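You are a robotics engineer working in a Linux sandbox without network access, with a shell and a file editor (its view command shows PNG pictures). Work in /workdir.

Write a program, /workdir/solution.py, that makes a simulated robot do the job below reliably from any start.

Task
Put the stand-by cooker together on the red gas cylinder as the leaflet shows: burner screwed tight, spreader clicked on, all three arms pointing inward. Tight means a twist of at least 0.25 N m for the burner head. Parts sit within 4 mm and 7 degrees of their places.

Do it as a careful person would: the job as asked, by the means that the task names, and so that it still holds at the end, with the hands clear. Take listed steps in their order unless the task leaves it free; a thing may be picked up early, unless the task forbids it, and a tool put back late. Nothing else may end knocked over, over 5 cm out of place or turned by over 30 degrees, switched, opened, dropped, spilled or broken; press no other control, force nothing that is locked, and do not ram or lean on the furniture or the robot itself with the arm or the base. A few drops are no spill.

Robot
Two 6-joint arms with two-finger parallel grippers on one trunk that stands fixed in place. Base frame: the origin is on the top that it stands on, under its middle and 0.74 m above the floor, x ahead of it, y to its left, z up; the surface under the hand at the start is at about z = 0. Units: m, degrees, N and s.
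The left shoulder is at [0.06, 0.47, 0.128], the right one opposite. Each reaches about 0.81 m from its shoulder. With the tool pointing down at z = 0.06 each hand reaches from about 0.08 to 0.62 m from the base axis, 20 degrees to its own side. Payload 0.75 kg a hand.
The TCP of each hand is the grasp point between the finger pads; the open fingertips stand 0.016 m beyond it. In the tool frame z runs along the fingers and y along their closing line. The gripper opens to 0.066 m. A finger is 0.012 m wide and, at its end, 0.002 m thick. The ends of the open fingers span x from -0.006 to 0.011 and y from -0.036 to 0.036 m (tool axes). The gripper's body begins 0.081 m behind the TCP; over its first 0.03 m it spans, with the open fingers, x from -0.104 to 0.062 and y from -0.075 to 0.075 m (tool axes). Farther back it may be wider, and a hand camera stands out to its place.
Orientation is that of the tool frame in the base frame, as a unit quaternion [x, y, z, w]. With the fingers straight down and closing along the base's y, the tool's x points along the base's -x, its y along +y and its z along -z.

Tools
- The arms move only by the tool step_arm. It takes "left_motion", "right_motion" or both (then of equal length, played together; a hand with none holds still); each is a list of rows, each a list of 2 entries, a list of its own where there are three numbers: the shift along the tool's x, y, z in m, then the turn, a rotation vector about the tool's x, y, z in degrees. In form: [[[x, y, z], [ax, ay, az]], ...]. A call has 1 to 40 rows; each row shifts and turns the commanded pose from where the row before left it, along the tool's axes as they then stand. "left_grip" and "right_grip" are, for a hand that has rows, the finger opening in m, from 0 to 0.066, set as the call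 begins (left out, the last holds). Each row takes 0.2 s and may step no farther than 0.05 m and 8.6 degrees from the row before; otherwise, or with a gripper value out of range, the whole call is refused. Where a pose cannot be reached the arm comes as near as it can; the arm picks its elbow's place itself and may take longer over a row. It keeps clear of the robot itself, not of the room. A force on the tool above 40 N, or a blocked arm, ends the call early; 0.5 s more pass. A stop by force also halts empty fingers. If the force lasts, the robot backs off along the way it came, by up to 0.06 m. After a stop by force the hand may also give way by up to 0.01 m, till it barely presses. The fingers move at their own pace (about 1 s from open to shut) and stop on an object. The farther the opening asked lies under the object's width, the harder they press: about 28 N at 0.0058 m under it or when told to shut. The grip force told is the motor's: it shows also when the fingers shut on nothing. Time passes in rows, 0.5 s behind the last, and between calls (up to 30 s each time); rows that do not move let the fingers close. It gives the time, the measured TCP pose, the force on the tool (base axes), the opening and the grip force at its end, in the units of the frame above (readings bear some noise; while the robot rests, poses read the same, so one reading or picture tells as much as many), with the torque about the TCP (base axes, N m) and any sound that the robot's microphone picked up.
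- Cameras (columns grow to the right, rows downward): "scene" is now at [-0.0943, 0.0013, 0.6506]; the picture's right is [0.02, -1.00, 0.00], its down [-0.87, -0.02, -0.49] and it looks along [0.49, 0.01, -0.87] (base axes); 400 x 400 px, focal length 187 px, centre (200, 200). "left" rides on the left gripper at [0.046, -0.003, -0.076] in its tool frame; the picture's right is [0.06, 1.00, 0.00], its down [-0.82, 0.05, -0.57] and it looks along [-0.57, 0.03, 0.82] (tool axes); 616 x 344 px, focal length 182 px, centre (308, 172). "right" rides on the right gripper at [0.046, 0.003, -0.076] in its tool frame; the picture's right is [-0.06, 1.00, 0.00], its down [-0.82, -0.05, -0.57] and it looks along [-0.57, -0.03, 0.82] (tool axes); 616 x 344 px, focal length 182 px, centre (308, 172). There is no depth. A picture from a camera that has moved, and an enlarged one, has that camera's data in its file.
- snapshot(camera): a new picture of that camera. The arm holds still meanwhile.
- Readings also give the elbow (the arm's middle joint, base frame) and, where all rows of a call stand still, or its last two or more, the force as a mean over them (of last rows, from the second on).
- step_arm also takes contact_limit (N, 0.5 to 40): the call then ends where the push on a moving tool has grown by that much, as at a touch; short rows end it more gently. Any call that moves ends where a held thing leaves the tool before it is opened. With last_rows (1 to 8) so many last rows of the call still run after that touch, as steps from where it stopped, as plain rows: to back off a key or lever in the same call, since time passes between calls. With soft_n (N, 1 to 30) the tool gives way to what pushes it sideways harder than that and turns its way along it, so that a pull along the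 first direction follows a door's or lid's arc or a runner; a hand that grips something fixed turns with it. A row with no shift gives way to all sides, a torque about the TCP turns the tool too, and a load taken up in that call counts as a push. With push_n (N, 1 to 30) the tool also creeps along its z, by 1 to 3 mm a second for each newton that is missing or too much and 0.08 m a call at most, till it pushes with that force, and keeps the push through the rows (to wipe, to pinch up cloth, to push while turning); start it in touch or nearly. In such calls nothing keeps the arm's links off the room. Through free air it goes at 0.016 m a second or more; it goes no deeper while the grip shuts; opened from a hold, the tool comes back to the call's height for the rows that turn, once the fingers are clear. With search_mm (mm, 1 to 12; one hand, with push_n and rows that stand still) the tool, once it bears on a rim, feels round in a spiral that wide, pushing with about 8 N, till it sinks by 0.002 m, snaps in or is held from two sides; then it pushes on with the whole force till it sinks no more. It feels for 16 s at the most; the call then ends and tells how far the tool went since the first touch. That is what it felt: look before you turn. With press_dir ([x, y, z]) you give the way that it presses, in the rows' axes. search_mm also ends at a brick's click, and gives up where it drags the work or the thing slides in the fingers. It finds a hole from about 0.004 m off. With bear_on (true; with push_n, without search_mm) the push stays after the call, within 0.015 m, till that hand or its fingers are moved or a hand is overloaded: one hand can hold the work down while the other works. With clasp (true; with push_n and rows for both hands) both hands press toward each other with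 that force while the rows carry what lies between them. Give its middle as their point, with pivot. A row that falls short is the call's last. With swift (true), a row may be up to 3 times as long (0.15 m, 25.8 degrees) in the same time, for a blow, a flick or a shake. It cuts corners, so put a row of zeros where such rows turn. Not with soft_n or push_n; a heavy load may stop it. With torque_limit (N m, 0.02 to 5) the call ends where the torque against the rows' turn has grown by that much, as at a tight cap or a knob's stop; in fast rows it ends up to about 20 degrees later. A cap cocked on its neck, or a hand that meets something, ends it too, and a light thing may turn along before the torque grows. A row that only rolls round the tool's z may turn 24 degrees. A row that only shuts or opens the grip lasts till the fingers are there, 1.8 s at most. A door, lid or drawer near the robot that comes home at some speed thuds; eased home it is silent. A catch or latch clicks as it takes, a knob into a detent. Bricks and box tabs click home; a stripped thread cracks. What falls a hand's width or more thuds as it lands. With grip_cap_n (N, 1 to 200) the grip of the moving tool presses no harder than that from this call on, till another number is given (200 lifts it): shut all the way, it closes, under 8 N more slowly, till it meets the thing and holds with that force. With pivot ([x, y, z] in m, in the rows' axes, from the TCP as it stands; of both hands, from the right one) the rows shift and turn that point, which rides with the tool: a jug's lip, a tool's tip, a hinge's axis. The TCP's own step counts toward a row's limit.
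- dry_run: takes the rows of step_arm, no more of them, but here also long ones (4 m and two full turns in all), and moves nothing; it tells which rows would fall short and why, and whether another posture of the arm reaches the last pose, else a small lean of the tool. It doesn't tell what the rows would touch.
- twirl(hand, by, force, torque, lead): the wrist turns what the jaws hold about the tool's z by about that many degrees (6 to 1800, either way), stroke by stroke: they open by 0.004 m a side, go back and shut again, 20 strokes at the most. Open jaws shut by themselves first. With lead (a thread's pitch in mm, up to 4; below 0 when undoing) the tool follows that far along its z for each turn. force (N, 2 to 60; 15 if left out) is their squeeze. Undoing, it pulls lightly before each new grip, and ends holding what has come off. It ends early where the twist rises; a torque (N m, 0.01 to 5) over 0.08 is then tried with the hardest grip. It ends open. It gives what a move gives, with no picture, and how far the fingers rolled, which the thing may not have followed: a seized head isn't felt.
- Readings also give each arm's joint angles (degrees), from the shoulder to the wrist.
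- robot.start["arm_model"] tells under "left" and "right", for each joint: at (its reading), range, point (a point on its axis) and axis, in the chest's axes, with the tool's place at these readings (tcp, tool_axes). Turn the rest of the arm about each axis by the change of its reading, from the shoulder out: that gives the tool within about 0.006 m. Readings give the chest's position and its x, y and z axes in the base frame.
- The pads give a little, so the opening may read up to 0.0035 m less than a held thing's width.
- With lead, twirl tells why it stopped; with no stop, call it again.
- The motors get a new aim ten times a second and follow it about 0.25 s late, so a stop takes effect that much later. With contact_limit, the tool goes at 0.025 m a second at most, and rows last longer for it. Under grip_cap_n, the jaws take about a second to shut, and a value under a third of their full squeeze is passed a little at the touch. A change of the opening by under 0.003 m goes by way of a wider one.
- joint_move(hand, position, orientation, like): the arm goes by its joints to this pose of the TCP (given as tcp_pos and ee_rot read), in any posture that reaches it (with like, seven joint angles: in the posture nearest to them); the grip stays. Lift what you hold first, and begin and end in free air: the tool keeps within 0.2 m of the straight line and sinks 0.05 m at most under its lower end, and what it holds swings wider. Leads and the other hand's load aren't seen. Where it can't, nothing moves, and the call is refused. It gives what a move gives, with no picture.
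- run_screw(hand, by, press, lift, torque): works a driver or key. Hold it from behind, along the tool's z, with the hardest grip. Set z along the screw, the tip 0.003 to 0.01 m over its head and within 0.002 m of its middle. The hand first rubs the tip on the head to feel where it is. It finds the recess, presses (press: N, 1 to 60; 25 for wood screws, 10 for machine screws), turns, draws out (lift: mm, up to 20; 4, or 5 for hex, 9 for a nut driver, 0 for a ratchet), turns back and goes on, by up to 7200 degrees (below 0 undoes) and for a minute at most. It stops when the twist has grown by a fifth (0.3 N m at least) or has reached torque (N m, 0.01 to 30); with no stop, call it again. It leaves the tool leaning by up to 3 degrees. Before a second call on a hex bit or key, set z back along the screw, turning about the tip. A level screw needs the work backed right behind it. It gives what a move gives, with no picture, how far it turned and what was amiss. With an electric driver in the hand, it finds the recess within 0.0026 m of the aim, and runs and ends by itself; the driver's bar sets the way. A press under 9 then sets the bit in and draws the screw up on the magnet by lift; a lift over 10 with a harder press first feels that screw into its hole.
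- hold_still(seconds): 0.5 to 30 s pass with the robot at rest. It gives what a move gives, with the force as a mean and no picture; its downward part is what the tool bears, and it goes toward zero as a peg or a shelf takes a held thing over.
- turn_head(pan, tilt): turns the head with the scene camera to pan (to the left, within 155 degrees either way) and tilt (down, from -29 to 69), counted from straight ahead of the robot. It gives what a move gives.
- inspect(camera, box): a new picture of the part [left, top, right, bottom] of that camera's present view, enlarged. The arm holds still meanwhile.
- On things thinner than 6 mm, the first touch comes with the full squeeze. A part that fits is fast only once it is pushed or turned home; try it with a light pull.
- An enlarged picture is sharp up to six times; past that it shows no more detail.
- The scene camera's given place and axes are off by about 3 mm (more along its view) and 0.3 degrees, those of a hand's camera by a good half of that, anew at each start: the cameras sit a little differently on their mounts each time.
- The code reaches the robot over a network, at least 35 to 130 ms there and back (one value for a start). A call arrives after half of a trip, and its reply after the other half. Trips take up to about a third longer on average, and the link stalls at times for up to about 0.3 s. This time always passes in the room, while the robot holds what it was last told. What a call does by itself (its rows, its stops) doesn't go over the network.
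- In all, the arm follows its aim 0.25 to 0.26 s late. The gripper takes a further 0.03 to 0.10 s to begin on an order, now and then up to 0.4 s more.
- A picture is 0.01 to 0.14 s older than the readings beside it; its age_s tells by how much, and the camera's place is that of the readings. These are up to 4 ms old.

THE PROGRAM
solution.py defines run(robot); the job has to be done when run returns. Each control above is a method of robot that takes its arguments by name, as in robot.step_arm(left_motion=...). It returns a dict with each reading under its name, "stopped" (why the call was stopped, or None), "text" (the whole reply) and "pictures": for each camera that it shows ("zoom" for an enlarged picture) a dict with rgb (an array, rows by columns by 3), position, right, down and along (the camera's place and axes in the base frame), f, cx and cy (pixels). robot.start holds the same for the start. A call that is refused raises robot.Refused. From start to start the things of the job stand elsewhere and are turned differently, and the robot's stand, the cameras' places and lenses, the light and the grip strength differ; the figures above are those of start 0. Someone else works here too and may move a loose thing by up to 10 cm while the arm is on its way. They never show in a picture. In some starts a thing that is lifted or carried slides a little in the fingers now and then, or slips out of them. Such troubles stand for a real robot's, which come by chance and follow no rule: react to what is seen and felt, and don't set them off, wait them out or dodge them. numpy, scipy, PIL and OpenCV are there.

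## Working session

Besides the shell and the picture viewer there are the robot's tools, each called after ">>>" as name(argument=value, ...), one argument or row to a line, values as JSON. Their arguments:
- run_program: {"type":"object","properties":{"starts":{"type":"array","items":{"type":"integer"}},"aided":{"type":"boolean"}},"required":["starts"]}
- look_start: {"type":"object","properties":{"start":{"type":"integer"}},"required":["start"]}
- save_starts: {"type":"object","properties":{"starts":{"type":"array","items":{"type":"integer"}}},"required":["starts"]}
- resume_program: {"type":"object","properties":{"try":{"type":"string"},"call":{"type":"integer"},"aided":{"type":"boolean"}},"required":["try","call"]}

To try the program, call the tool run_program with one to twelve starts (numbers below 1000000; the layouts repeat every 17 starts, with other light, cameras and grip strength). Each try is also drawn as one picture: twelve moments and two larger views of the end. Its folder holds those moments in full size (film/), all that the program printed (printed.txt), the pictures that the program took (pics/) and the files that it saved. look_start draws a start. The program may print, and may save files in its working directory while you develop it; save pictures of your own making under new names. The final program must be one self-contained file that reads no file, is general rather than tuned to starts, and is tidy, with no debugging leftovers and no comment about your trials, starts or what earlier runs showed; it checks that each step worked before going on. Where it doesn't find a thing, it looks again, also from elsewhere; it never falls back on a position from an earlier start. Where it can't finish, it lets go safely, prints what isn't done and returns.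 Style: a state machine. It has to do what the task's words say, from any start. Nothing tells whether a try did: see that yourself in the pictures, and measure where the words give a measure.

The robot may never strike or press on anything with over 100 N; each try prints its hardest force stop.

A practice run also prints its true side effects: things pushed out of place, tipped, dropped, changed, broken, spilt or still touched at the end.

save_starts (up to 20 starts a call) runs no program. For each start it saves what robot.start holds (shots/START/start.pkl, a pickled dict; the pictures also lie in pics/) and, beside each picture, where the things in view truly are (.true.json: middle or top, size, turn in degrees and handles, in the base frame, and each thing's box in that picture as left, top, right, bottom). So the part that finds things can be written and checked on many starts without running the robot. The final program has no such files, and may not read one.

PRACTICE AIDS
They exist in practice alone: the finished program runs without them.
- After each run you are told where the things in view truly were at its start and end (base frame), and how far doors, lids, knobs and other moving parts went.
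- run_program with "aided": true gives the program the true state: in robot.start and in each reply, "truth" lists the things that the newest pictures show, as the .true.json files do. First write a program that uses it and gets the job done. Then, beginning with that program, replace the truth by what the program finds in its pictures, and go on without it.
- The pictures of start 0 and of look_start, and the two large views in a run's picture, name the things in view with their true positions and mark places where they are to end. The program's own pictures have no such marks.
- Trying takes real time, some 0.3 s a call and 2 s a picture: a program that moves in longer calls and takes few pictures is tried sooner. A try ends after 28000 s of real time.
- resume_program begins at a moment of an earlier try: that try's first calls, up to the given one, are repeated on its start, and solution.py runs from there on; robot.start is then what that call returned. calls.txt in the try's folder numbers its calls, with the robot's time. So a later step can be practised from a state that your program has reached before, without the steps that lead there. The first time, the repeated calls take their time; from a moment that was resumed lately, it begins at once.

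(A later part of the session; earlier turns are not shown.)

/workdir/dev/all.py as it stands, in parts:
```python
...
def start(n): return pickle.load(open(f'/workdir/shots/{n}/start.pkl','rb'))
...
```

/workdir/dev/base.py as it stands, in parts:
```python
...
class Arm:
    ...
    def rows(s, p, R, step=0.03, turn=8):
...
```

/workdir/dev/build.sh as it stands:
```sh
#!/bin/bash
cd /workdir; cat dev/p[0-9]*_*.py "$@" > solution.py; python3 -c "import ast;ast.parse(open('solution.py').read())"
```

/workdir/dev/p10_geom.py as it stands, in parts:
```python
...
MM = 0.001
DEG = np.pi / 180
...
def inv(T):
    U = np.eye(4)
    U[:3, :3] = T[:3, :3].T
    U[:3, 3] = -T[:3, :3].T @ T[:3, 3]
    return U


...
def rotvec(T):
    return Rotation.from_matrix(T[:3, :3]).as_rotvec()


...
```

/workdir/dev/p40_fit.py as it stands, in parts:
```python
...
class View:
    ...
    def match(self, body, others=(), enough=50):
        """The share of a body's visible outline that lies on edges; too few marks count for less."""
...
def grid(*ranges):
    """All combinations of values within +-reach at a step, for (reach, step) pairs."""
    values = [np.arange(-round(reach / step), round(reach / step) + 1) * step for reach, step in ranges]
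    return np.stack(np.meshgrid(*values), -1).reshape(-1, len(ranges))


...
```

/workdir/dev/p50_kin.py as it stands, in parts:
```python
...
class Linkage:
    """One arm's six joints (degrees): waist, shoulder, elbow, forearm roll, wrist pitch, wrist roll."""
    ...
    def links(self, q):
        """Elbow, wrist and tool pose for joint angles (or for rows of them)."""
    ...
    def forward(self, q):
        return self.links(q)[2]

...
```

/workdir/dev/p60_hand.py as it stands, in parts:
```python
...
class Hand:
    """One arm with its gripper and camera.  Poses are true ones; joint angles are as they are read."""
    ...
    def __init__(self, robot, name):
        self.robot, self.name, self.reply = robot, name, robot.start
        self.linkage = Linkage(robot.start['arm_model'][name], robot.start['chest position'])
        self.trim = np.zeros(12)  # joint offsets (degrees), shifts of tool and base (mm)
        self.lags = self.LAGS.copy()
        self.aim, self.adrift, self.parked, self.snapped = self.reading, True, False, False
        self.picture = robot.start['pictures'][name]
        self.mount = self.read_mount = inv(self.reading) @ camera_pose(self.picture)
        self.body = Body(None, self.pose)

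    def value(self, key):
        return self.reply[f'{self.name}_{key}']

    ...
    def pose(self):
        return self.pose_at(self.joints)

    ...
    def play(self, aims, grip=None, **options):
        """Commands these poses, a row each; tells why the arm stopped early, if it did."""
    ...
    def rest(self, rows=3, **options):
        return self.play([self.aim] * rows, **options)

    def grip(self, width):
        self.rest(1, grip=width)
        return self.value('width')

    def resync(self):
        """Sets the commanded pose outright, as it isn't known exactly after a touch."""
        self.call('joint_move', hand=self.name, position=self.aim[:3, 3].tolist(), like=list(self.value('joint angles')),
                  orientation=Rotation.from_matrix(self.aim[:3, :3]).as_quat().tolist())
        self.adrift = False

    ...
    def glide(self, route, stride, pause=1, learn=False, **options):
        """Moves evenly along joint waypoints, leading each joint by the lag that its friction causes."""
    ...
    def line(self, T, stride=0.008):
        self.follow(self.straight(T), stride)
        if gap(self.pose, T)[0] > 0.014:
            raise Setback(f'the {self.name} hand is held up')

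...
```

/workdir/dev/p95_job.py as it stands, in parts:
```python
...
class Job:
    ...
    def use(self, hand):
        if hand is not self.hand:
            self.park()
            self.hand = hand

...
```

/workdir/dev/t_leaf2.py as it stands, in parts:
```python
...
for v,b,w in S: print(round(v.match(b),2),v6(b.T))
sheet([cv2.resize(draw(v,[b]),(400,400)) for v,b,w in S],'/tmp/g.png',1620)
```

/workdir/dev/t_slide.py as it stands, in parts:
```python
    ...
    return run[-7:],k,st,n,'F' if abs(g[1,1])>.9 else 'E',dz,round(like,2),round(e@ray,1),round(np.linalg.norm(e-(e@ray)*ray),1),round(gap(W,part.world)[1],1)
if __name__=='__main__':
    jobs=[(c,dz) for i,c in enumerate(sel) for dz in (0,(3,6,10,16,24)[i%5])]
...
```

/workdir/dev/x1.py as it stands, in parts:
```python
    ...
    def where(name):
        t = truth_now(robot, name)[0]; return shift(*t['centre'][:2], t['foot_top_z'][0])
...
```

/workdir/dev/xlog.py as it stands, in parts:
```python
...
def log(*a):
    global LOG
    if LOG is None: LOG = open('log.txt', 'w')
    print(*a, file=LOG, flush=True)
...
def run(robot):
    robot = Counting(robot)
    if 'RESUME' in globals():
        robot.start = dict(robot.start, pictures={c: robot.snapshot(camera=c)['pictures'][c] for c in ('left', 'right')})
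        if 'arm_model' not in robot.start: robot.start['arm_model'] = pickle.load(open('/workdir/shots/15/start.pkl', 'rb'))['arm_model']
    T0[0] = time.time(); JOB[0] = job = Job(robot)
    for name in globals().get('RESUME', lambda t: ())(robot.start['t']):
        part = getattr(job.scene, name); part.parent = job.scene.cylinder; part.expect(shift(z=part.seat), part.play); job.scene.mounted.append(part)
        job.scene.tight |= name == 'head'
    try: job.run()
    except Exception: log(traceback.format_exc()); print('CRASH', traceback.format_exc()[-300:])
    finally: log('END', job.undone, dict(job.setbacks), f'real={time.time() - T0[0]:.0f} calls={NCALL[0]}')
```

```bash
cd /workdir/dev; cat t_stat.py; python3 t_stat.py 035; sed -n 651,690p ../runs/035_start257/log.txt | cut -c1-220
```

```text
import glob,re,sys,collections
for run in sorted(sum((glob.glob(f'/workdir/runs/{p}_*') for p in sys.argv[1:]),[])):
    L=open(run+'/log.txt').read().split('\n'); out=[]; cur=None
    for l in L:
        if l.startswith('== mate'):
            m=re.search(r'(left|right) (.*) grasp\[(.*?)\]',l); g=[float(x) for x in m[3].split()]
            kind={'wind shield':'sh','burner head':'he','flame spreader':'sp'}.get(m[2]) or ('F' if abs(g[3])<1 else 'E')
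            cur=[m[1][0]+kind,0,1,0.0]; out.append(cur); low=False
        elif l.startswith('== lower'): low=True
        elif l.startswith('=='): cur=None
        elif cur and 'LOOK' in l:
            v=[float(x) for x in re.search(r'\[(.*?)\]',l)[1].split()]
            if low: cur[3]=max(cur[3],(v[0]**2+v[1]**2)**.5)
            else: cur[1]+=1
        elif cur and l.startswith('  gauge'): cur[2]+=1
    print(run[-12:],' '.join(f'{k}:{p}/{n}/{o:.1f}' for k,n,p,o in out))
035_start224 lsh:1/6/0.9 lhe:1/5/0.6 lsp:1/3/0.0 rE:1/4/0.6 rE:1/6/0.8 rF:1/6/0.4
035_start256 lsh:1/3/0.2 lhe:1/3/0.0 lsp:1/5/0.0 lF:1/6/0.6 lE:1/6/0.4 rE:4/22/0.9 rF:2/6/2.3
035_start257 lsh:1/6/0.9 lhe:1/3/0.9 lsp:1/3/0.0 rF:1/5/0.5 lE:1/3/0.9 rE:11/50/0.0 rE:6/36/6.1
035_start259 lsh:1/4/0.8 rhe:1/3/0.4 lsp:1/6/0.0 rE:1/4/0.6 rE:3/11/0.6 rF:1/5/0.5
035_start262 lsh:1/3/0.8 lhe:2/7/0.9 lsp:2/7/0.0 rF:1/6/0.8 lF:1/3/0.6 rF:1/6/0.8 rE:1/5/1.2
035_start264 lsh:1/3/1.7 lhe:1/5/1.4 lsp:1/3/0.0 rF:1/6/0.5 rE:1/3/1.3 lE:4/16/0.5 rE:1/3/0.3
035_start265 lsh:2/8/1.3 lhe:2/9/0.9 lsp:1/3/0.0 rF:3/18/4.6 rF:8/29/0.0 rF:3/7/0.0 rF:1/0/0.0
035_start266 lsh:1/3/0.6 lhe:2/7/0.0 lsp:1/4/0.0 rF:2/8/0.7 lF:1/4/1.6 rF:2/12/0.8 rE:1/4/0.9
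035_start267 lsh:1/3/0.6 lhe:1/3/0.6 lsp:5/17/0.0 rF:1/3/0.8 rE:1/5/0.4 lE:1/3/0.4 rF:1/3/0.8
035_start268 lsh:1/3/1.2 lhe:2/10/1.3 lsp:3/10/0.0 rF:1/6/0.5 lF:1/3/1.1 rF:1/3/1.2 rE:1/5/1.2
035_start270 lsh:1/4/0.5 lhe:1/3/0.4 lsp:4/18/0.0 rF:1/3/0.6 lF:1/4/0.4 rE:5/22/0.4 rF:1/4/0.6
035_start271 lsh:1/3/0.6 rhe:1/6/0.8 lsp:2/6/0.0 rF:1/4/0.8 rE:1/3/0.9 rE:4/15/1.5
== mate #343 t=694 real=1259 right pot support arm grasp[ -0.    5.2  71.3 102.8 102.8 -39.5] place[ 75.   0.   0.   0.   0. 180.]
      #344 r step7  t=698 p=[380.2  63.2 231.4] F=[5.6 6.8 3. ] tw=0.01 r=-38.0 w=9.4  
        J r 0 1 q 52.13 29.01 58.04 26.16 56.29 -38.03 went 0.00 0.01 0.65 0.08 -0.61 -0.20 lag -0.13 -1.14 -0.78 0.13 0.00 0.63 err -0.01 0.09 0.38 0.17 0.03 -0.66 mm [-0.7 -0.4 -3.6]
  refine ['pot  [ 0. -0. -0.  0. -0.  0.]', 'cyli [-0.4  0.3 -0.5 -0.1 -0.1 -0. ]'] ar90 sh75 he64 sp64 ar37 so91 v101
  LOOK [  0.1   1.3 162.3] tilt [ 0.3 -0.   0.5]
      #347 r step4  t=701 p=[381.1  63.4 227.4] F=[2.9 2.4 2.8] tw=0.06 r=-38.4 w=9.4  
        J r 0 1 q 52.18 28.92 59.00 26.11 55.19 -38.43 went 0.08 0.21 0.00 -0.02 -0.27 0.00 lag 0.02 0.08 -1.88 0.08 0.85 0.41 err -0.03 -0.30 0.95 -0.02 -0.83 -0.41 mm [ 0.6 -1.  -2.2]
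      #348 r step4  t=702 p=[379.7  63.  225.2] F=[ 3.6  5.4 -2.7] tw=-0.03 r=-39.0 w=9.4  
        J r 0 1 q 52.20 28.85 59.47 26.36 55.15 -39.02 went 0.11 -0.18 -0.00 0.07 -0.08 0.00 lag 0.13 -1.97 -1.40 0.04 0.16 0.59 err -0.09 0.10 0.47 0.18 0.04 -0.59 mm [-0.2 -1.  -4.4]
      #349 r step5  t=704 p=[379.1  63.2 226.5] F=[6.2 8.7 0.4] tw=0.07 r=-39.4 w=9.4  
        J r 0 1 q 52.21 28.78 59.41 26.56 55.23 -39.38 went 0.06 -0.31 -0.01 0.10 -0.43 0.00 lag -0.03 -2.17 -0.87 0.03 -0.37 0.36 err -0.05 0.24 -0.05 0.10 0.51 -0.36 mm [-0.6 -0.6 -3.1]
      #350 r step4  t=705 p=[379.3  63.  230.2] F=[ 3.7  3.5 -2. ] tw=0.03 r=-39.8 w=9.4  
        J r 0 1 q 52.24 28.30 59.74 26.49 54.63 -39.80 went 0.01 -0.21 -0.01 0.06 -0.40 0.00 lag -0.10 -1.81 -1.26 0.21 0.09 0.41 err 0.02 -0.27 0.34 -0.13 -0.20 -0.41 mm [-0.2 -0.8  0.6]
      #351 r step4  t=706 p=[379.5  63.3 227.9] F=[4.2 5.5 1.3] tw=-0.03 r=-40.2 w=9.4  
        J r 0 1 q 52.24 28.29 60.24 26.70 54.07 -40.20 went 0.07 0.00 -0.00 0.02 -0.14 0.00 lag 0.17 -0.96 -1.43 -0.17 0.40 0.40 err -0.07 -0.01 0.50 0.19 -0.42 -0.40 mm [ 0.5 -0.4 -2.6]
      #352 r step4  t=708 p=[378.4  62.5 228.4] F=[ 9.6 11.6  1.5] tw=0.06 r=-41.0 w=9.4  
        J r 0 1 q 52.24 28.01 60.63 26.84 54.02 -40.97 went 0.05 -0.14 -0.00 0.04 -0.02 0.00 lag -0.01 -1.76 -1.32 -0.07 0.28 0.77 err -0.04 -0.15 0.39 0.09 -0.03 -0.77 mm [-0.4 -1.  -1.1]
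  refine ['pot  [ 0.   0.3 -0.2 -0.  -0.  -0. ]', 'cyli [ 0. -0. -0. -0. -0. -0.]'] ar95 cy16 sh69 he60 sp57 ar71 so88 v102
  LOOK [  0.    1.6 159.2] tilt [-0.5  1.6  1.8]
      #355 r step4  t=710 p=[378.5  63.  226.4] F=[5.9 5.9 1.2] tw=0.07 r=-41.5 w=9.4  
        J r 0 1 q 52.33 27.96 61.14 26.79 53.33 -41.50 went 0.09 0.00 -0.00 0.03 -0.36 0.00 lag 0.17 -0.88 -1.44 0.11 0.53 0.53 err -0.00 -0.05 0.51 -0.08 -0.33 -0.53 mm [ 0.2 -0.6 -2.7]
      #356 r step4  t=711 p=[377.   62.6 226.1] F=[ 3.9  5.  -3.2] tw=-0.02 r=-41.8 w=9.4  
        J r 0 1 q 52.43 27.71 61.58 26.77 53.19 -41.82 went 0.08 -0.26 -0.01 0.08 -0.15 0.00 lag 0.14 -1.82 -1.37 0.24 0.19 0.32 err 0.03 0.01 0.44 -0.10 0.01 -0.32 mm [-0.7 -0.9 -3.5]
      #357 r step4  t=713 p=[376.9  62.7 226.7] F=[9.2 9.6 2. ] tw=0.04 r=-41.9 w=9.4  
        J r 0 1 q 52.48 27.57 61.77 26.76 52.92 -41.85 went 0.04 -0.23 -0.01 0.08 -0.44 0.00 lag -0.06 -1.91 -1.12 0.30 0.03 0.04 err 0.00 0.10 0.19 -0.09 0.17 -0.04 mm [-0.4 -0.6 -2.9]
      #358 r step4  t=714 p=[377.2  63.2 228.2] F=[ 8.2 11.1  1.4] tw=0.06 r=-42.0 w=9.4  
        J r 0 1 q 52.49 27.40 61.98 26.94 52.41 -42.04 went 0.03 -0.19 -0.01 0.06 -0.36 0.00 lag -0.04 -1.89 -1.14 0.15 0.26 0.19 err -0.02 0.02 0.22 0.12 -0.15 -0.19 mm [-0.  -0.1 -1.4]
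  refine ['pot  [ 0.   0.5 -0.2 -0.  -0.   0. ]', 'cyli [-0.2 -0.2 -0.3 -0.   0.  -0. ]'] ar86 cy17 sh69 he60 sp54 ar72 so90 v103
  LOOK [ -0.1   0.5 159.2] tilt [-1.2  2.7  2.2]
      #361 r step7  t=717 p=[377.3  63.  227.9] F=[-0.4 -2.6  5.8] tw=0.05 r=-42.5 w=9.4  
  refine ['pot  [ 0.   0.4 -0.1 -0.  -0.  -0. ]', 'cyli [-0.  -0.1  0.  -0.  -0.  -0. ]'] ar95 cy16 sh69 he64 sp53 ar73 so90 v104
  LOOK [ -0.1   0.8 158.6] tilt [-1.4  2.5  2.4]
      #364 r step6  t=719 p=[375.9  62.2 231.7] F=[-3.4 -4.6 -5.3] tw=0.00 r=-42.9 w=9.4  
        J r 0 1 q 52.33 27.41 61.18 27.29 53.77 -42.93 went 0.00 0.01 -0.38 -0.12 0.33 0.19 lag -0.01 -0.97 -1.94 -0.47 0.16 1.05 err -0.04 0.02 0.49 0.37 0.15 -1.25 mm [-1.4 -0.8 -3.6]
     sweep 25x901 4.6s [(0.83, [376.0, 64.0, 234.0]), (0.82, [376.0, 65.0, 234.0]), (0.82, [376.0, 63.0, 235.0])]
  gauge 0.83 [-1.1 -0.1 -1.2 -0.4  1.9  0.3] -> [-1.  -0.  -1.7 -0.4  3.3  0.3] v105
      #366 r step6  t=722 p=[381.1  64.2 230.5] F=[-7.4 -8.3 -4.8] tw=0.01 r=-38.2 w=9.4  
        J r 0 1 q 52.14 28.65 59.22 26.65 54.59 -38.24 went -0.03 0.26 -0.53 -0.08 0.13 1.19 lag -0.18 -0.23 -1.58 0.06 -0.09 0.47 err -0.08 0.20 0.13 -0.35 0.33 -0.05 mm [ 0.8 -1.5 -4.1]
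  refine ['pot  [ 0.1  0.5 -0.3 -0.  -0.1 -0. ]', 'cyli [ 0.4 -0.3  0.4 -0.  -0.  -0. ]'] ar89 cy14 sh75 he66 sp63 ar34 so89 v106
  LOOK [ -0.5   2.4 160.7] tilt [ 0.7 -0.   0.1]
```

```bash
cd /workdir/dev; cat > t_lag.py <<'E'
from all import *
import re,glob
LK={h:Linkage(start(0)['arm_model'][h],start(0)['chest position']) for h in ('left','right')}
def load(prefixes):
    S=[]
    for run in sorted(sum((glob.glob(f'/workdir/runs/{p}_*') for p in prefixes),[])):
        st=None; seq={'l':[],'r':[]}; lastcall={'l':0,'r':0}; ncalls={'l':0,'r':0}
        for l in open(run+'/log.txt'):
            if l.startswith('=='): st=l.split()[1]
            elif re.match(r'\s+#\d+ [lr] ',l): ncalls[l.split()[1]]+=1
            elif l.strip().startswith('J '):
                w=l.split(); h=w[1]; f=lambda k:np.array([float(x) for x in w[w.index(k)+1:w.index(k)+7]])
                seq[h].append(dict(st=st,stop=int(w[2]),held=int(w[3]),q=f('q'),went=f('went'),lag=f('lag'),err=f('err'),consec=ncalls[h]==lastcall[h]+1)); lastcall[h]=ncalls[h]
        for h in 'lr': S.append((run[-12:],'left' if h=='l' else 'right',seq[h]))
    return S
def torques(lk,q):
    """features: d(height)/d(q_j) of points: elbow, wrist, tool z-dir, tool x-dir (m per rad)"""
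    Q=np.vstack([q,q+0.01*np.eye(6)]); e,w,T=lk.links(Q)
    H=np.c_[e[:,2],w[:,2],T[:,2,2]*0.1,T[:,2,0]*0.1]
    return (H[1:]-H[0])/(0.01*DEG)
if __name__=='__main__':
    S=load(['031','032','035']); print(len(S),sum(len(s[2]) for s in S))
    D=[[] for _ in range(6)]
    for i,(run,h,seq) in enumerate(S):
        for a,b in zip(seq,seq[1:]):
            if b['stop'] or b['st'] in('lower','wind','tighten','screw','recover'): continue
            F=torques(LK[h],b['q']); d=b['q']-a['q']
            for j in range(6):
                s=0
                if abs(b['went'][j])>1.0: s=np.sign(b['went'][j]); big=1
                elif b['consec'] and np.abs(d).max()<2 and abs(d[j])>0.15: s=np.sign(d[j]); big=0
                if s: D[j].append([i,b['lag'][j],s,big,b['held'],*F[j]])
    pickle.dump((S,D),open('/tmp/lag.pkl','wb'))
    np.set_printoptions(precision=2,suppress=True,linewidth=200)
    for j in range(6):
        A=np.array(D[j]); y=A[:,1]; X=np.c_[np.ones(len(A)),A[:,2]*A[:,3],A[:,2]*(1-A[:,3]),A[:,5:]]
        c=np.linalg.lstsq(np.vstack([X,0.05*np.eye(7)]),np.r_[y,np.zeros(7)],rcond=None)[0]; r=y-X@c
        print('joint',j,len(A),'coef',c,'rms',r.std().round(2),'big',r[A[:,3]>0].std().round(2),'small',r[A[:,3]==0].std().round(2),int((A[:,3]==0).sum()))
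        g=A[:,5:]@c[3:]; P=[];R=[]
        for i in np.unique(A[:,0]):
            m=A[:,0]==i
            if m.sum()<30: continue
            Z=np.c_[np.ones(m.sum()),A[m,2],g[m]]; p=np.linalg.lstsq(np.vstack([Z,0.1*np.eye(3)]),np.r_[y[m],0,0,0.1],rcond=None)[0]; P.append(p); R.append(y[m]-Z@p)
        print('     per start (offset, friction, gravity scale) mean',np.mean(P,0),'sd',np.std(P,0),'rms',np.concatenate(R).std().round(2),'gravity sd',g.std().round(2))
E
python3 t_lag.py
```

```text
72 8187
joint 0 1688 coef [-0.08  0.25  0.12  0.    0.    0.    0.  ] rms 1.82 big 2.37 small 0.17 695
     per start (offset, friction, gravity scale) mean [-0.04  0.14  1.  ] sd [0.15 0.08 0.  ] rms 0.26 gravity sd 0.0
joint 1 2337 coef [ -7.15   0.98   0.7   32.19 -24.66   1.39  -1.35] rms 1.93 big 2.57 small 0.62 1088
     per start (offset, friction, gravity scale) mean [-4.66  0.71  0.6 ] sd [1.85 0.11 0.28] rms 0.39 gravity sd 0.65
joint 2 2964 coef [ 8.02  0.45 -0.21 -0.   29.35 -5.95 -1.08] rms 2.25 big 3.03 small 0.64 1396
     per start (offset, friction, gravity scale) mean [1.4  0.22 0.23] sd [2.12 0.13 0.27] rms 0.42 gravity sd 0.36
joint 3 2207 coef [ 0.01  0.17 -0.1   0.   -0.    4.32 -0.22] rms 0.29 big 0.27 small 0.31 1216
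     per start (offset, friction, gravity scale) mean [0.02 0.03 1.4 ] sd [0.12 0.06 0.46] rms 0.25 gravity sd 0.15
joint 4 4026 coef [ 0.03  0.25  0.01 -0.   -0.    2.05 -0.04] rms 0.35 big 0.35 small 0.35 2220
     per start (offset, friction, gravity scale) mean [0.04 0.13 1.53] sd [0.15 0.06 1.2 ] rms 0.31 gravity sd 0.05
joint 5 2425 coef [ -0.03   0.36  -0.19   0.     0.     0.   -85.21] rms 2.32 big 3.33 small 0.49 1273
     per start (offset, friction, gravity scale) mean [0.02 0.03 0.04] sd [0.15 0.1  0.34] rms 0.32 gravity sd 0.39
```

```bash
cd /workdir/dev; cat > t_lag2.py <<'E'
import pickle,numpy as np
S,D=pickle.load(open('/tmp/lag.pkl','rb'))
np.set_printoptions(precision=2,suppress=True,linewidth=200)
import matplotlib; matplotlib.use('Agg'); import matplotlib.pyplot as plt
fig,ax=plt.subplots(2,3,figsize=(15,9))
for j in range(6):
    A=np.array(D[j]); A=A[np.abs(A[:,1])<4]; y=A[:,1]; X=np.c_[np.ones(len(A)),A[:,2]*A[:,3],A[:,2]*(1-A[:,3]),A[:,5:]]
    w=np.where(A[:,3]>0,1,0.5)
    for it in range(4):
        c=np.linalg.lstsq(np.vstack([X*w[:,None],0.02*np.eye(7)]),np.r_[y*w,np.zeros(7)],rcond=None)[0]; r=y-X@c; w=np.where(A[:,3]>0,1,0.5)/np.sqrt(1+(r/0.4)**2)
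    print('joint',j,len(A),'coef',c,'rms',r.std().round(2),'big',r[A[:,3]>0].std().round(2),'small',r[A[:,3]==0].std().round(2),int((A[:,3]==0).sum()))
    g=A[:,5:]@c[3:]+c[0]
    a=ax.flat[j]
    for big,s,col in((1,1,'r'),(1,-1,'b'),(0,1,'orange'),(0,-1,'c')):
        m=(A[:,3]==big)&(A[:,2]==s); a.plot(g[m]+np.random.randn(m.sum())*.005,y[m],'.',color=col,ms=2)
    a.set_title(str(j)); a.grid()
plt.tight_layout(); plt.savefig('/tmp/g.png',dpi=80)
E
python3 t_lag2.py
```

```text
Traceback (most recent call last):
  File "/workdir/dev/t_lag2.py", line 4, in <module>
    import matplotlib; matplotlib.use('Agg'); import matplotlib.pyplot as plt
    ^^^^^^^^^^^^^^^^^
ModuleNotFoundError: No module named 'matplotlib'
```

```bash
cd /workdir/dev; cat > plot.py <<'E'
import numpy as np,cv2
def scatter(series,xr,yr,size=(420,340),title=''):
    im=np.full((size[1],size[0],3),255,np.uint8)
    f=lambda x,y:(int((x-xr[0])/(xr[1]-xr[0])*size[0]),int((yr[1]-y)/(yr[1]-yr[0])*size[1]))
    for y in np.arange(np.ceil(yr[0]),yr[1]): cv2.line(im,f(xr[0],y),f(xr[1],y),(210,210,210) if y else (120,120,120)); cv2.putText(im,f'{y:g}',f(xr[0],y),0,.4,(0,0,0))
    for x in np.arange(np.ceil(xr[0]),xr[1]): cv2.line(im,f(x,yr[0]),f(x,yr[1]),(210,210,210) if x else (120,120,120)); cv2.putText(im,f'{x:g}',f(x,yr[0]),0,.4,(0,0,0))
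    for x,y,c in series:
        for a,b in zip(x,y): cv2.circle(im,f(a,b),1,c,-1)
    cv2.putText(im,title,(30,20),0,.6,(0,0,0)); return im
E
cat > t_lag2.py <<'E'
import pickle,numpy as np
from plot import *
S,D=pickle.load(open('/tmp/lag.pkl','rb'))
np.set_printoptions(precision=2,suppress=True,linewidth=200)
ims=[]
for j in range(6):
    A=np.array(D[j]); A=A[np.abs(A[:,1])<4]; y=A[:,1]; X=np.c_[np.ones(len(A)),A[:,2]*A[:,3],A[:,2]*(1-A[:,3]),A[:,5:]]
    w=np.where(A[:,3]>0,1,0.5)
    for it in range(4):
        c=np.linalg.lstsq(np.vstack([X*w[:,None],0.02*np.eye(7)]),np.r_[y*w,np.zeros(7)],rcond=None)[0]; r=y-X@c; w=np.where(A[:,3]>0,1,0.5)/np.sqrt(1+(r/0.4)**2)
    print('joint',j,len(A),'coef',c,'rms',r.std().round(2),'big',r[A[:,3]>0].std().round(2),'small',r[A[:,3]==0].std().round(2),int((A[:,3]==0).sum()))
    g=A[:,5:]@c[3:]+c[0]; ser=[]
    for big,s,col in((0,1,(0,170,255)),(0,-1,(220,220,0)),(1,1,(0,0,220)),(1,-1,(220,0,0))):
        m=(A[:,3]==big)&(A[:,2]==s); ser.append((g[m]+np.random.randn(m.sum())*.02,y[m],col))
    ims.append(scatter(ser,(-2,1.5),(-3,2),title=str(j)))
cv2.imwrite('/tmp/g.png',np.vstack([np.hstack(ims[:3]),np.hstack(ims[3:])]))
E
python3 t_lag2.py
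```

```text
joint 0 1686 coef [-0.01  0.14  0.12  0.    0.    0.    0.  ] rms 0.26 big 0.3 small 0.17 695
joint 1 2335 coef [-0.47  0.69  0.68  4.62 -0.35  2.24  0.17] rms 0.43 big 0.33 small 0.52 1088
joint 2 2962 coef [ 0.03  0.42 -0.24 -0.    1.74  1.03 -0.16] rms 0.51 big 0.44 small 0.57 1396
joint 3 2206 coef [ 0.02  0.14 -0.09  0.   -0.    4.97 -0.1 ] rms 0.28 big 0.24 small 0.31 1216
joint 4 4025 coef [ 0.03  0.22  0.02 -0.    0.    1.89 -0.1 ] rms 0.34 big 0.33 small 0.35 2220
joint 5 2423 coef [ 0.03  0.2  -0.21  0.    0.    0.   -0.2 ] rms 0.35 big 0.36 small 0.35 1273
```

View /tmp/g.png

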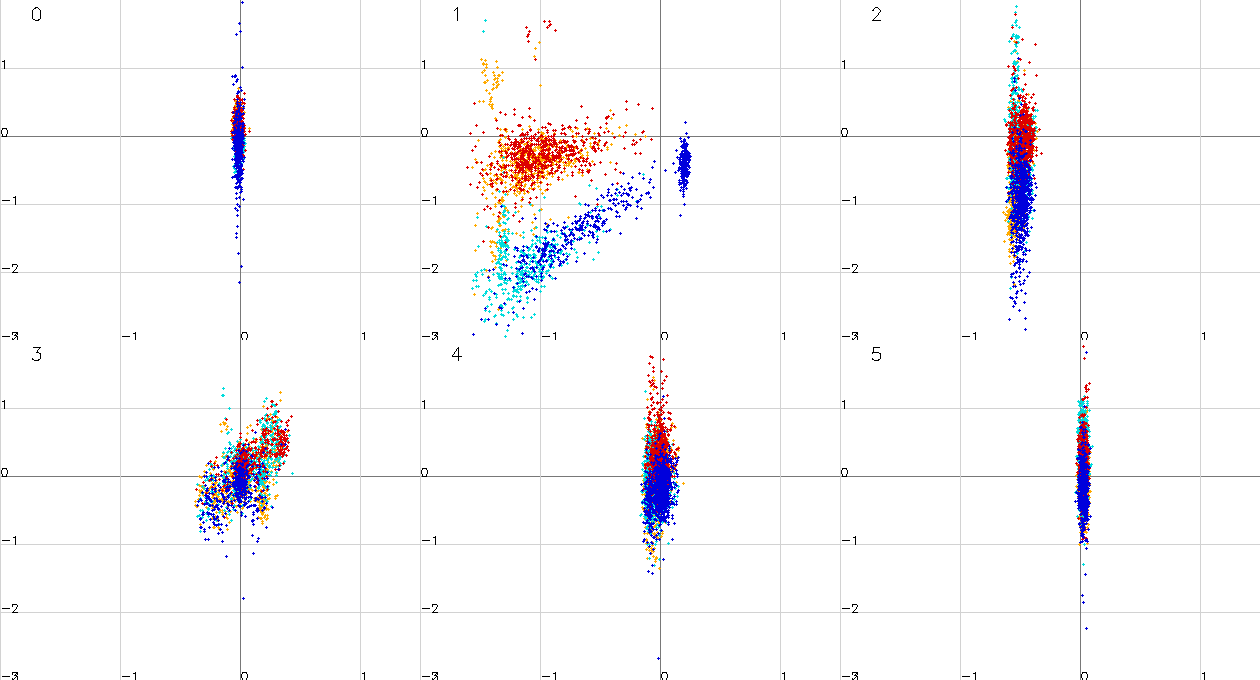

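```bash
cd /workdir/dev; cat > t_lag3.py <<'E'
import pickle,numpy as np
S,D=pickle.load(open('/tmp/lag.pkl','rb'))
np.set_printoptions(precision=2,suppress=True,linewidth=200)
for st in ('pick','mate'):
    X=[];Y=[]
    for run,h,seq in S:
        for a,b in zip(seq,seq[1:]):
            if b['stop'] or b['st']!=st or not b['consec'] or np.abs(b['went']).max()>1 or np.abs(b['q']-a['q']).max()>2 or np.abs(np.r_[a['lag'],b['lag']]).max()>4: continue
            X.append(b['q']+b['lag']-a['q']-a['lag']); Y.append(b['q']-a['q'])
    X=np.array(X);Y=np.array(Y); print(st,len(X)); C=np.linalg.lstsq(np.c_[X,np.ones(len(X))],Y,rcond=None)[0]; print(C.T); print('rms',(Y-np.c_[X,np.ones(len(X))]@C).std(0),'of',Y.std(0))
E
python3 t_lag3.py; head -c 600 ../runs/035_start257/calls.txt; sed -n '344,349p' ../runs/035_start257/calls.txt | cut -c1-400
```

```text
pick 257
[[ 0.76 -0.    0.04  0.03  0.04  0.05 -0.02]
 [-0.06  0.3  -0.09 -0.04  0.01  0.03  0.12]
 [ 0.05 -0.01  0.57 -0.05 -0.03 -0.06  0.05]
 [-0.03 -0.01  0.01  0.77  0.02  0.04  0.02]
 [-0.02 -0.   -0.03  0.04  0.72  0.07 -0.04]
 [ 0.13  0.   -0.    0.01  0.02  0.73 -0.04]]
rms [0.14 0.29 0.3  0.24 0.25 0.27] of [0.48 0.51 0.68 0.57 0.71 0.69]
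mate 3768
[[ 0.36  0.   -0.01 -0.02 -0.   -0.02  0.  ]
 [ 0.    0.14 -0.2  -0.01 -0.01  0.03  0.01]
 [-0.01  0.09  0.59  0.02  0.05  0.01  0.02]
 [-0.02  0.01  0.04  0.47  0.01  0.03 -0.  ]
 [-0.04 -0.09 -0.08 -0.04  0.55 -0.02 -0.02]
 [ 0.09 -0.   -0.01  0.12  0.    0.52 -0.01]]
rms [0.08 0.15 0.19 0.15 0.24 0.17] of [0.1  0.23 0.27 0.2  0.35 0.2 ]
1 0.8 s joint_move
2 4.6 s step_arm
3 5.4 s joint_move
4 8.7 s step_arm
5 9.9 s turn_head
6 9.9 s snapshot
7 10.0 s inspect
8 10.1 s inspect
9 10.8 s inspect
10 14.6 s inspect
11 16.9 s inspect
12 23.7 s inspect
13 26.7 s inspect
14 35.3 s inspect
15 38.5 s inspect
16 44.7 s step_arm
17 44.7 s snapshot
18 47.5 s step_arm
19 47.6 s snapshot
20 49.8 s step_arm
21 49.9 s snapshot
22 52.1 s step_arm
23 52.3 s snapshot
24 70.9 s step_arm
25 76.5 s step_arm
26 76.6 s snapshot
27 79.6 s step_arm
28 79.7 s snapshot
29 82.5 s step_arm
30 82.5 s snapshot
31 86.0 s step_arm
32 86.0 s snapshot
33 107.9 s 344 698.5 s step_arm
345 698.6 s inspect
346 698.7 s inspect
347 700.8 s step_arm
348 702.1 s step_arm
349 703.7 s step_arm
```

```bash
cd /workdir/dev; cat > t_lag4.py <<'E'
import pickle,numpy as np,sys
from plot import *
S,D=pickle.load(open('/tmp/lag.pkl','rb'))
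ims=[]
for i,(run,h,seq) in enumerate(S):
    if not run.startswith('035') or h!='right': continue
    row=[]
    for j in (2,4,5):
        ser={(1,1):[],(1,-1):[],(0,1):[],(0,-1):[]}
        for k,(a,b) in enumerate(zip(seq,seq[1:])):
            if b['stop'] or b['st'] in('lower','wind','tighten','screw','recover'): continue
            d=b['q']-a['q']
            if abs(b['went'][j])>1: ser[1,np.sign(b['went'][j])].append((k/50,b['lag'][j]))
            elif b['consec'] and np.abs(d).max()<2 and abs(d[j])>.15: ser[0,np.sign(d[j])].append((k/50,b['lag'][j]))
        cols={(0,1):(0,170,255),(0,-1):(220,220,0),(1,1):(0,0,220),(1,-1):(220,0,0)}
        row.append(scatter([(*np.array(v).T,cols[k]) for k,v in ser.items() if v],(0,max(2,len(seq)/50)),(-2.6,1.6),(260,150),f'{run[-3:]} j{j}'))
    ims.append(np.hstack(row))
cv2.imwrite('/tmp/g.png',np.hstack([np.vstack(ims[:6]),np.vstack(ims[6:])]))
E
sed -i 's/cv2.circle(im,f(a,b),1,c,-1)/cv2.circle(im,f(a,b),2,c,-1)/' plot.py; python3 t_lag4.py
```

```text
(no output)
```

View /tmp/g.png

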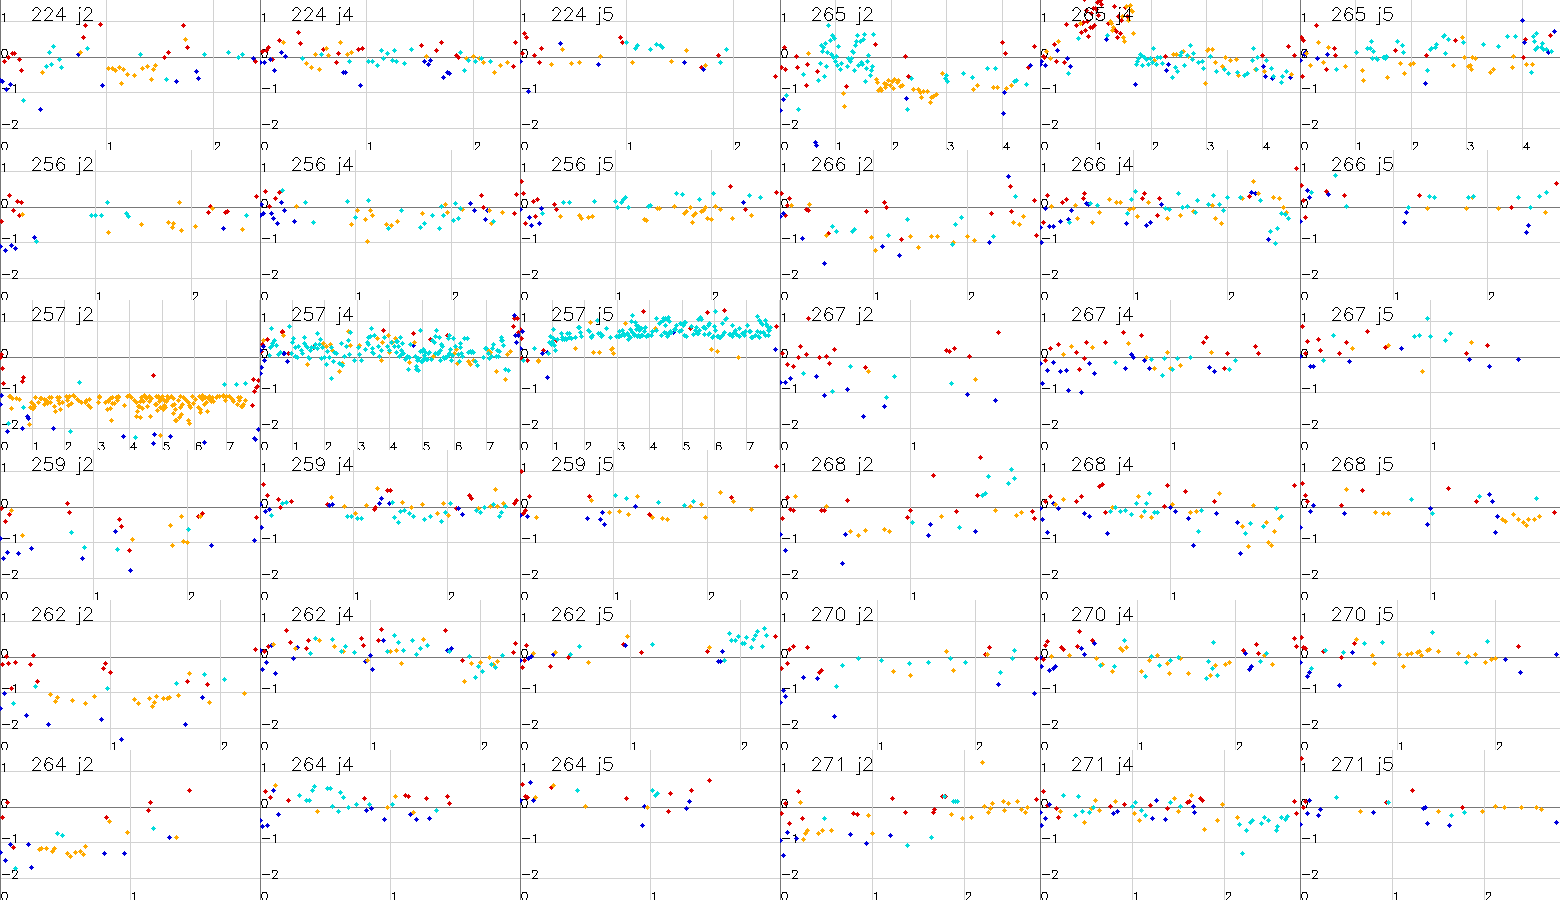

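```bash
cd /workdir/dev; cat > t_lag5.py <<'E'
import re,glob,numpy as np
np.set_printoptions(precision=2,suppress=True,linewidth=200)
R=[]
for run in sorted(sum((glob.glob(f'/workdir/runs/{p}_*') for p in ('031','032','035')),[])):
    st=None; n={'l':0,'r':0}; rows={'l':0,'r':0}
    for l in open(run+'/log.txt'):
        if l.startswith('=='): st=l.split()[1]
        elif m:=re.match(r'\s+#\d+ ([lr]) (step|join)(\d+)',l):
            if m[2]=='join': n[m[1]]=rows[m[1]]=0
            else: n[m[1]]+=1; rows[m[1]]+=int(m[3])
        elif l.strip().startswith('J ') and st in('pick','carry','calibrate','survey','release','lift','finish'):
            w=l.split(); h=w[1]; f=lambda k:np.array([float(x) for x in w[w.index(k)+1:w.index(k)+7]])
            if w[2]=='0' and np.abs(f('lag')).max()<5:
                R.append(np.r_[n[h],rows[h],np.where(np.abs(f('went'))>1,f('lag')-np.sign(f('went'))*[.14,.69,.42,.14,.22,.2],np.nan)])
R=np.array(R)
for a,b in((0,3),(3,6),(6,12),(12,25),(25,50),(50,100),(100,200),(200,999)):
    m=(R[:,0]>a)&(R[:,0]<=b); print(a,b,m.sum(),'rows',int(R[m,1].mean()),'mean',np.nanmean(R[m,2:],0),'sd',np.nanstd(R[m,2:],0))
E
python3 t_lag5.py
```

```text
0 3 403 rows 33 mean [-0.04 -0.43 -0.49  0.07 -0.02  0.03] sd [0.31 0.58 0.33 0.3  0.24 0.37]
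3 6 333 rows 69 mean [-0.01 -0.57 -0.5  -0.09 -0.01  0.02] sd [0.26 0.49 0.25 0.25 0.23 0.34]
6 12 509 rows 115 mean [-0.05 -0.69 -0.5   0.08 -0.    0.01] sd [0.16 0.55 0.38 0.23 0.27 0.23]
12 25 323 rows 199 mean [ 0.01 -0.78 -0.58  0.04  0.04  0.02] sd [0.25 0.6  0.46 0.26 0.35 0.26]
25 50 504 rows 321 mean [-0.02 -0.77 -0.54  0.04  0.04 -0.01] sd [0.29 0.59 0.52 0.29 0.3  0.35]
50 100 389 rows 528 mean [-0.05 -0.86 -0.46  0.05  0.02 -0.02] sd [0.32 0.64 0.51 0.31 0.32 0.37]
100 200 241 rows 802 mean [-0.03 -0.7  -0.43  0.08  0.02 -0.03] sd [0.45 0.74 0.46 0.27 0.34 0.42]
200 999 15 rows 1519 mean [ 0.81 -0.13 -0.85 -0.09  0.17  0.87] sd [0.77 0.6  0.68 0.28 0.4  0.78]
```

```bash
cd /workdir/dev; cat > x6.py <<'E'


def run(robot):
    np.set_printoptions(precision=2, suppress=True, linewidth=200)
    h = Hand(robot, 'right'); rng = np.random.default_rng(0)
    q0 = np.array([40, 10, 70, 20, 70, -30.]); H = h.linkage.forward(q0)
    h.resync(); h.play([H] * 3); h.resync()
    base = [None]
    def probe(name):
        h.play([h.linkage.forward(q0 + k) for k in (3, 3, 3, 2.5, 2, 1.5, 1, .5, 0, 0, 0, 0)])
        if base[0] is None: base[0] = h.reading
        D = inv(base[0]) @ h.reading
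        print(name, 'lag', q0 - h.joints, 'drift', D[:3, 3] / MM, rotvec(D) / DEG, 'F', h.value('ft_force'), h.value('moment'))
    probe('base'); probe('base'); probe('base')
    for _ in range(40): h.rest(1)
    probe('zero rows')
    for _ in range(4): h.play([H @ pose((0.00014 * k, 0, 0), (0, 0, 0.04 * k * DEG)) for k in range(1, 40)] + [H])
    probe('tiny rows')
    for _ in range(50): h.play([H @ pose(rng.normal(size=3) * 0.003, rng.normal(size=3) * 0.7 * DEG)] * 3)
    probe('small calls')
    for _ in range(5): h.play([H @ pose(rng.normal(size=3) * 0.008, rng.normal(size=3) * 2 * DEG) for k in range(38)])
    probe('large rows')
    for _ in range(3): h.glide([Hand.PARK], 0.035, 3); h.glide([q0], 0.035, 3)
    probe('park')
    for _ in range(3): h.grip(0.02); h.grip(0.0); h.grip(0.066)
    probe('grips')
    for _ in range(3): h.glide([q0 + [20, 20, -30, 20, 20, 100]], 0.035, 3); h.glide([q0], 0.035, 3)
    probe('swings')
    h.resync(); probe('resync'); probe('again')
    print(h.reply['text'])
E
./build.sh dev/x6.py
```

```text
(no output)
```

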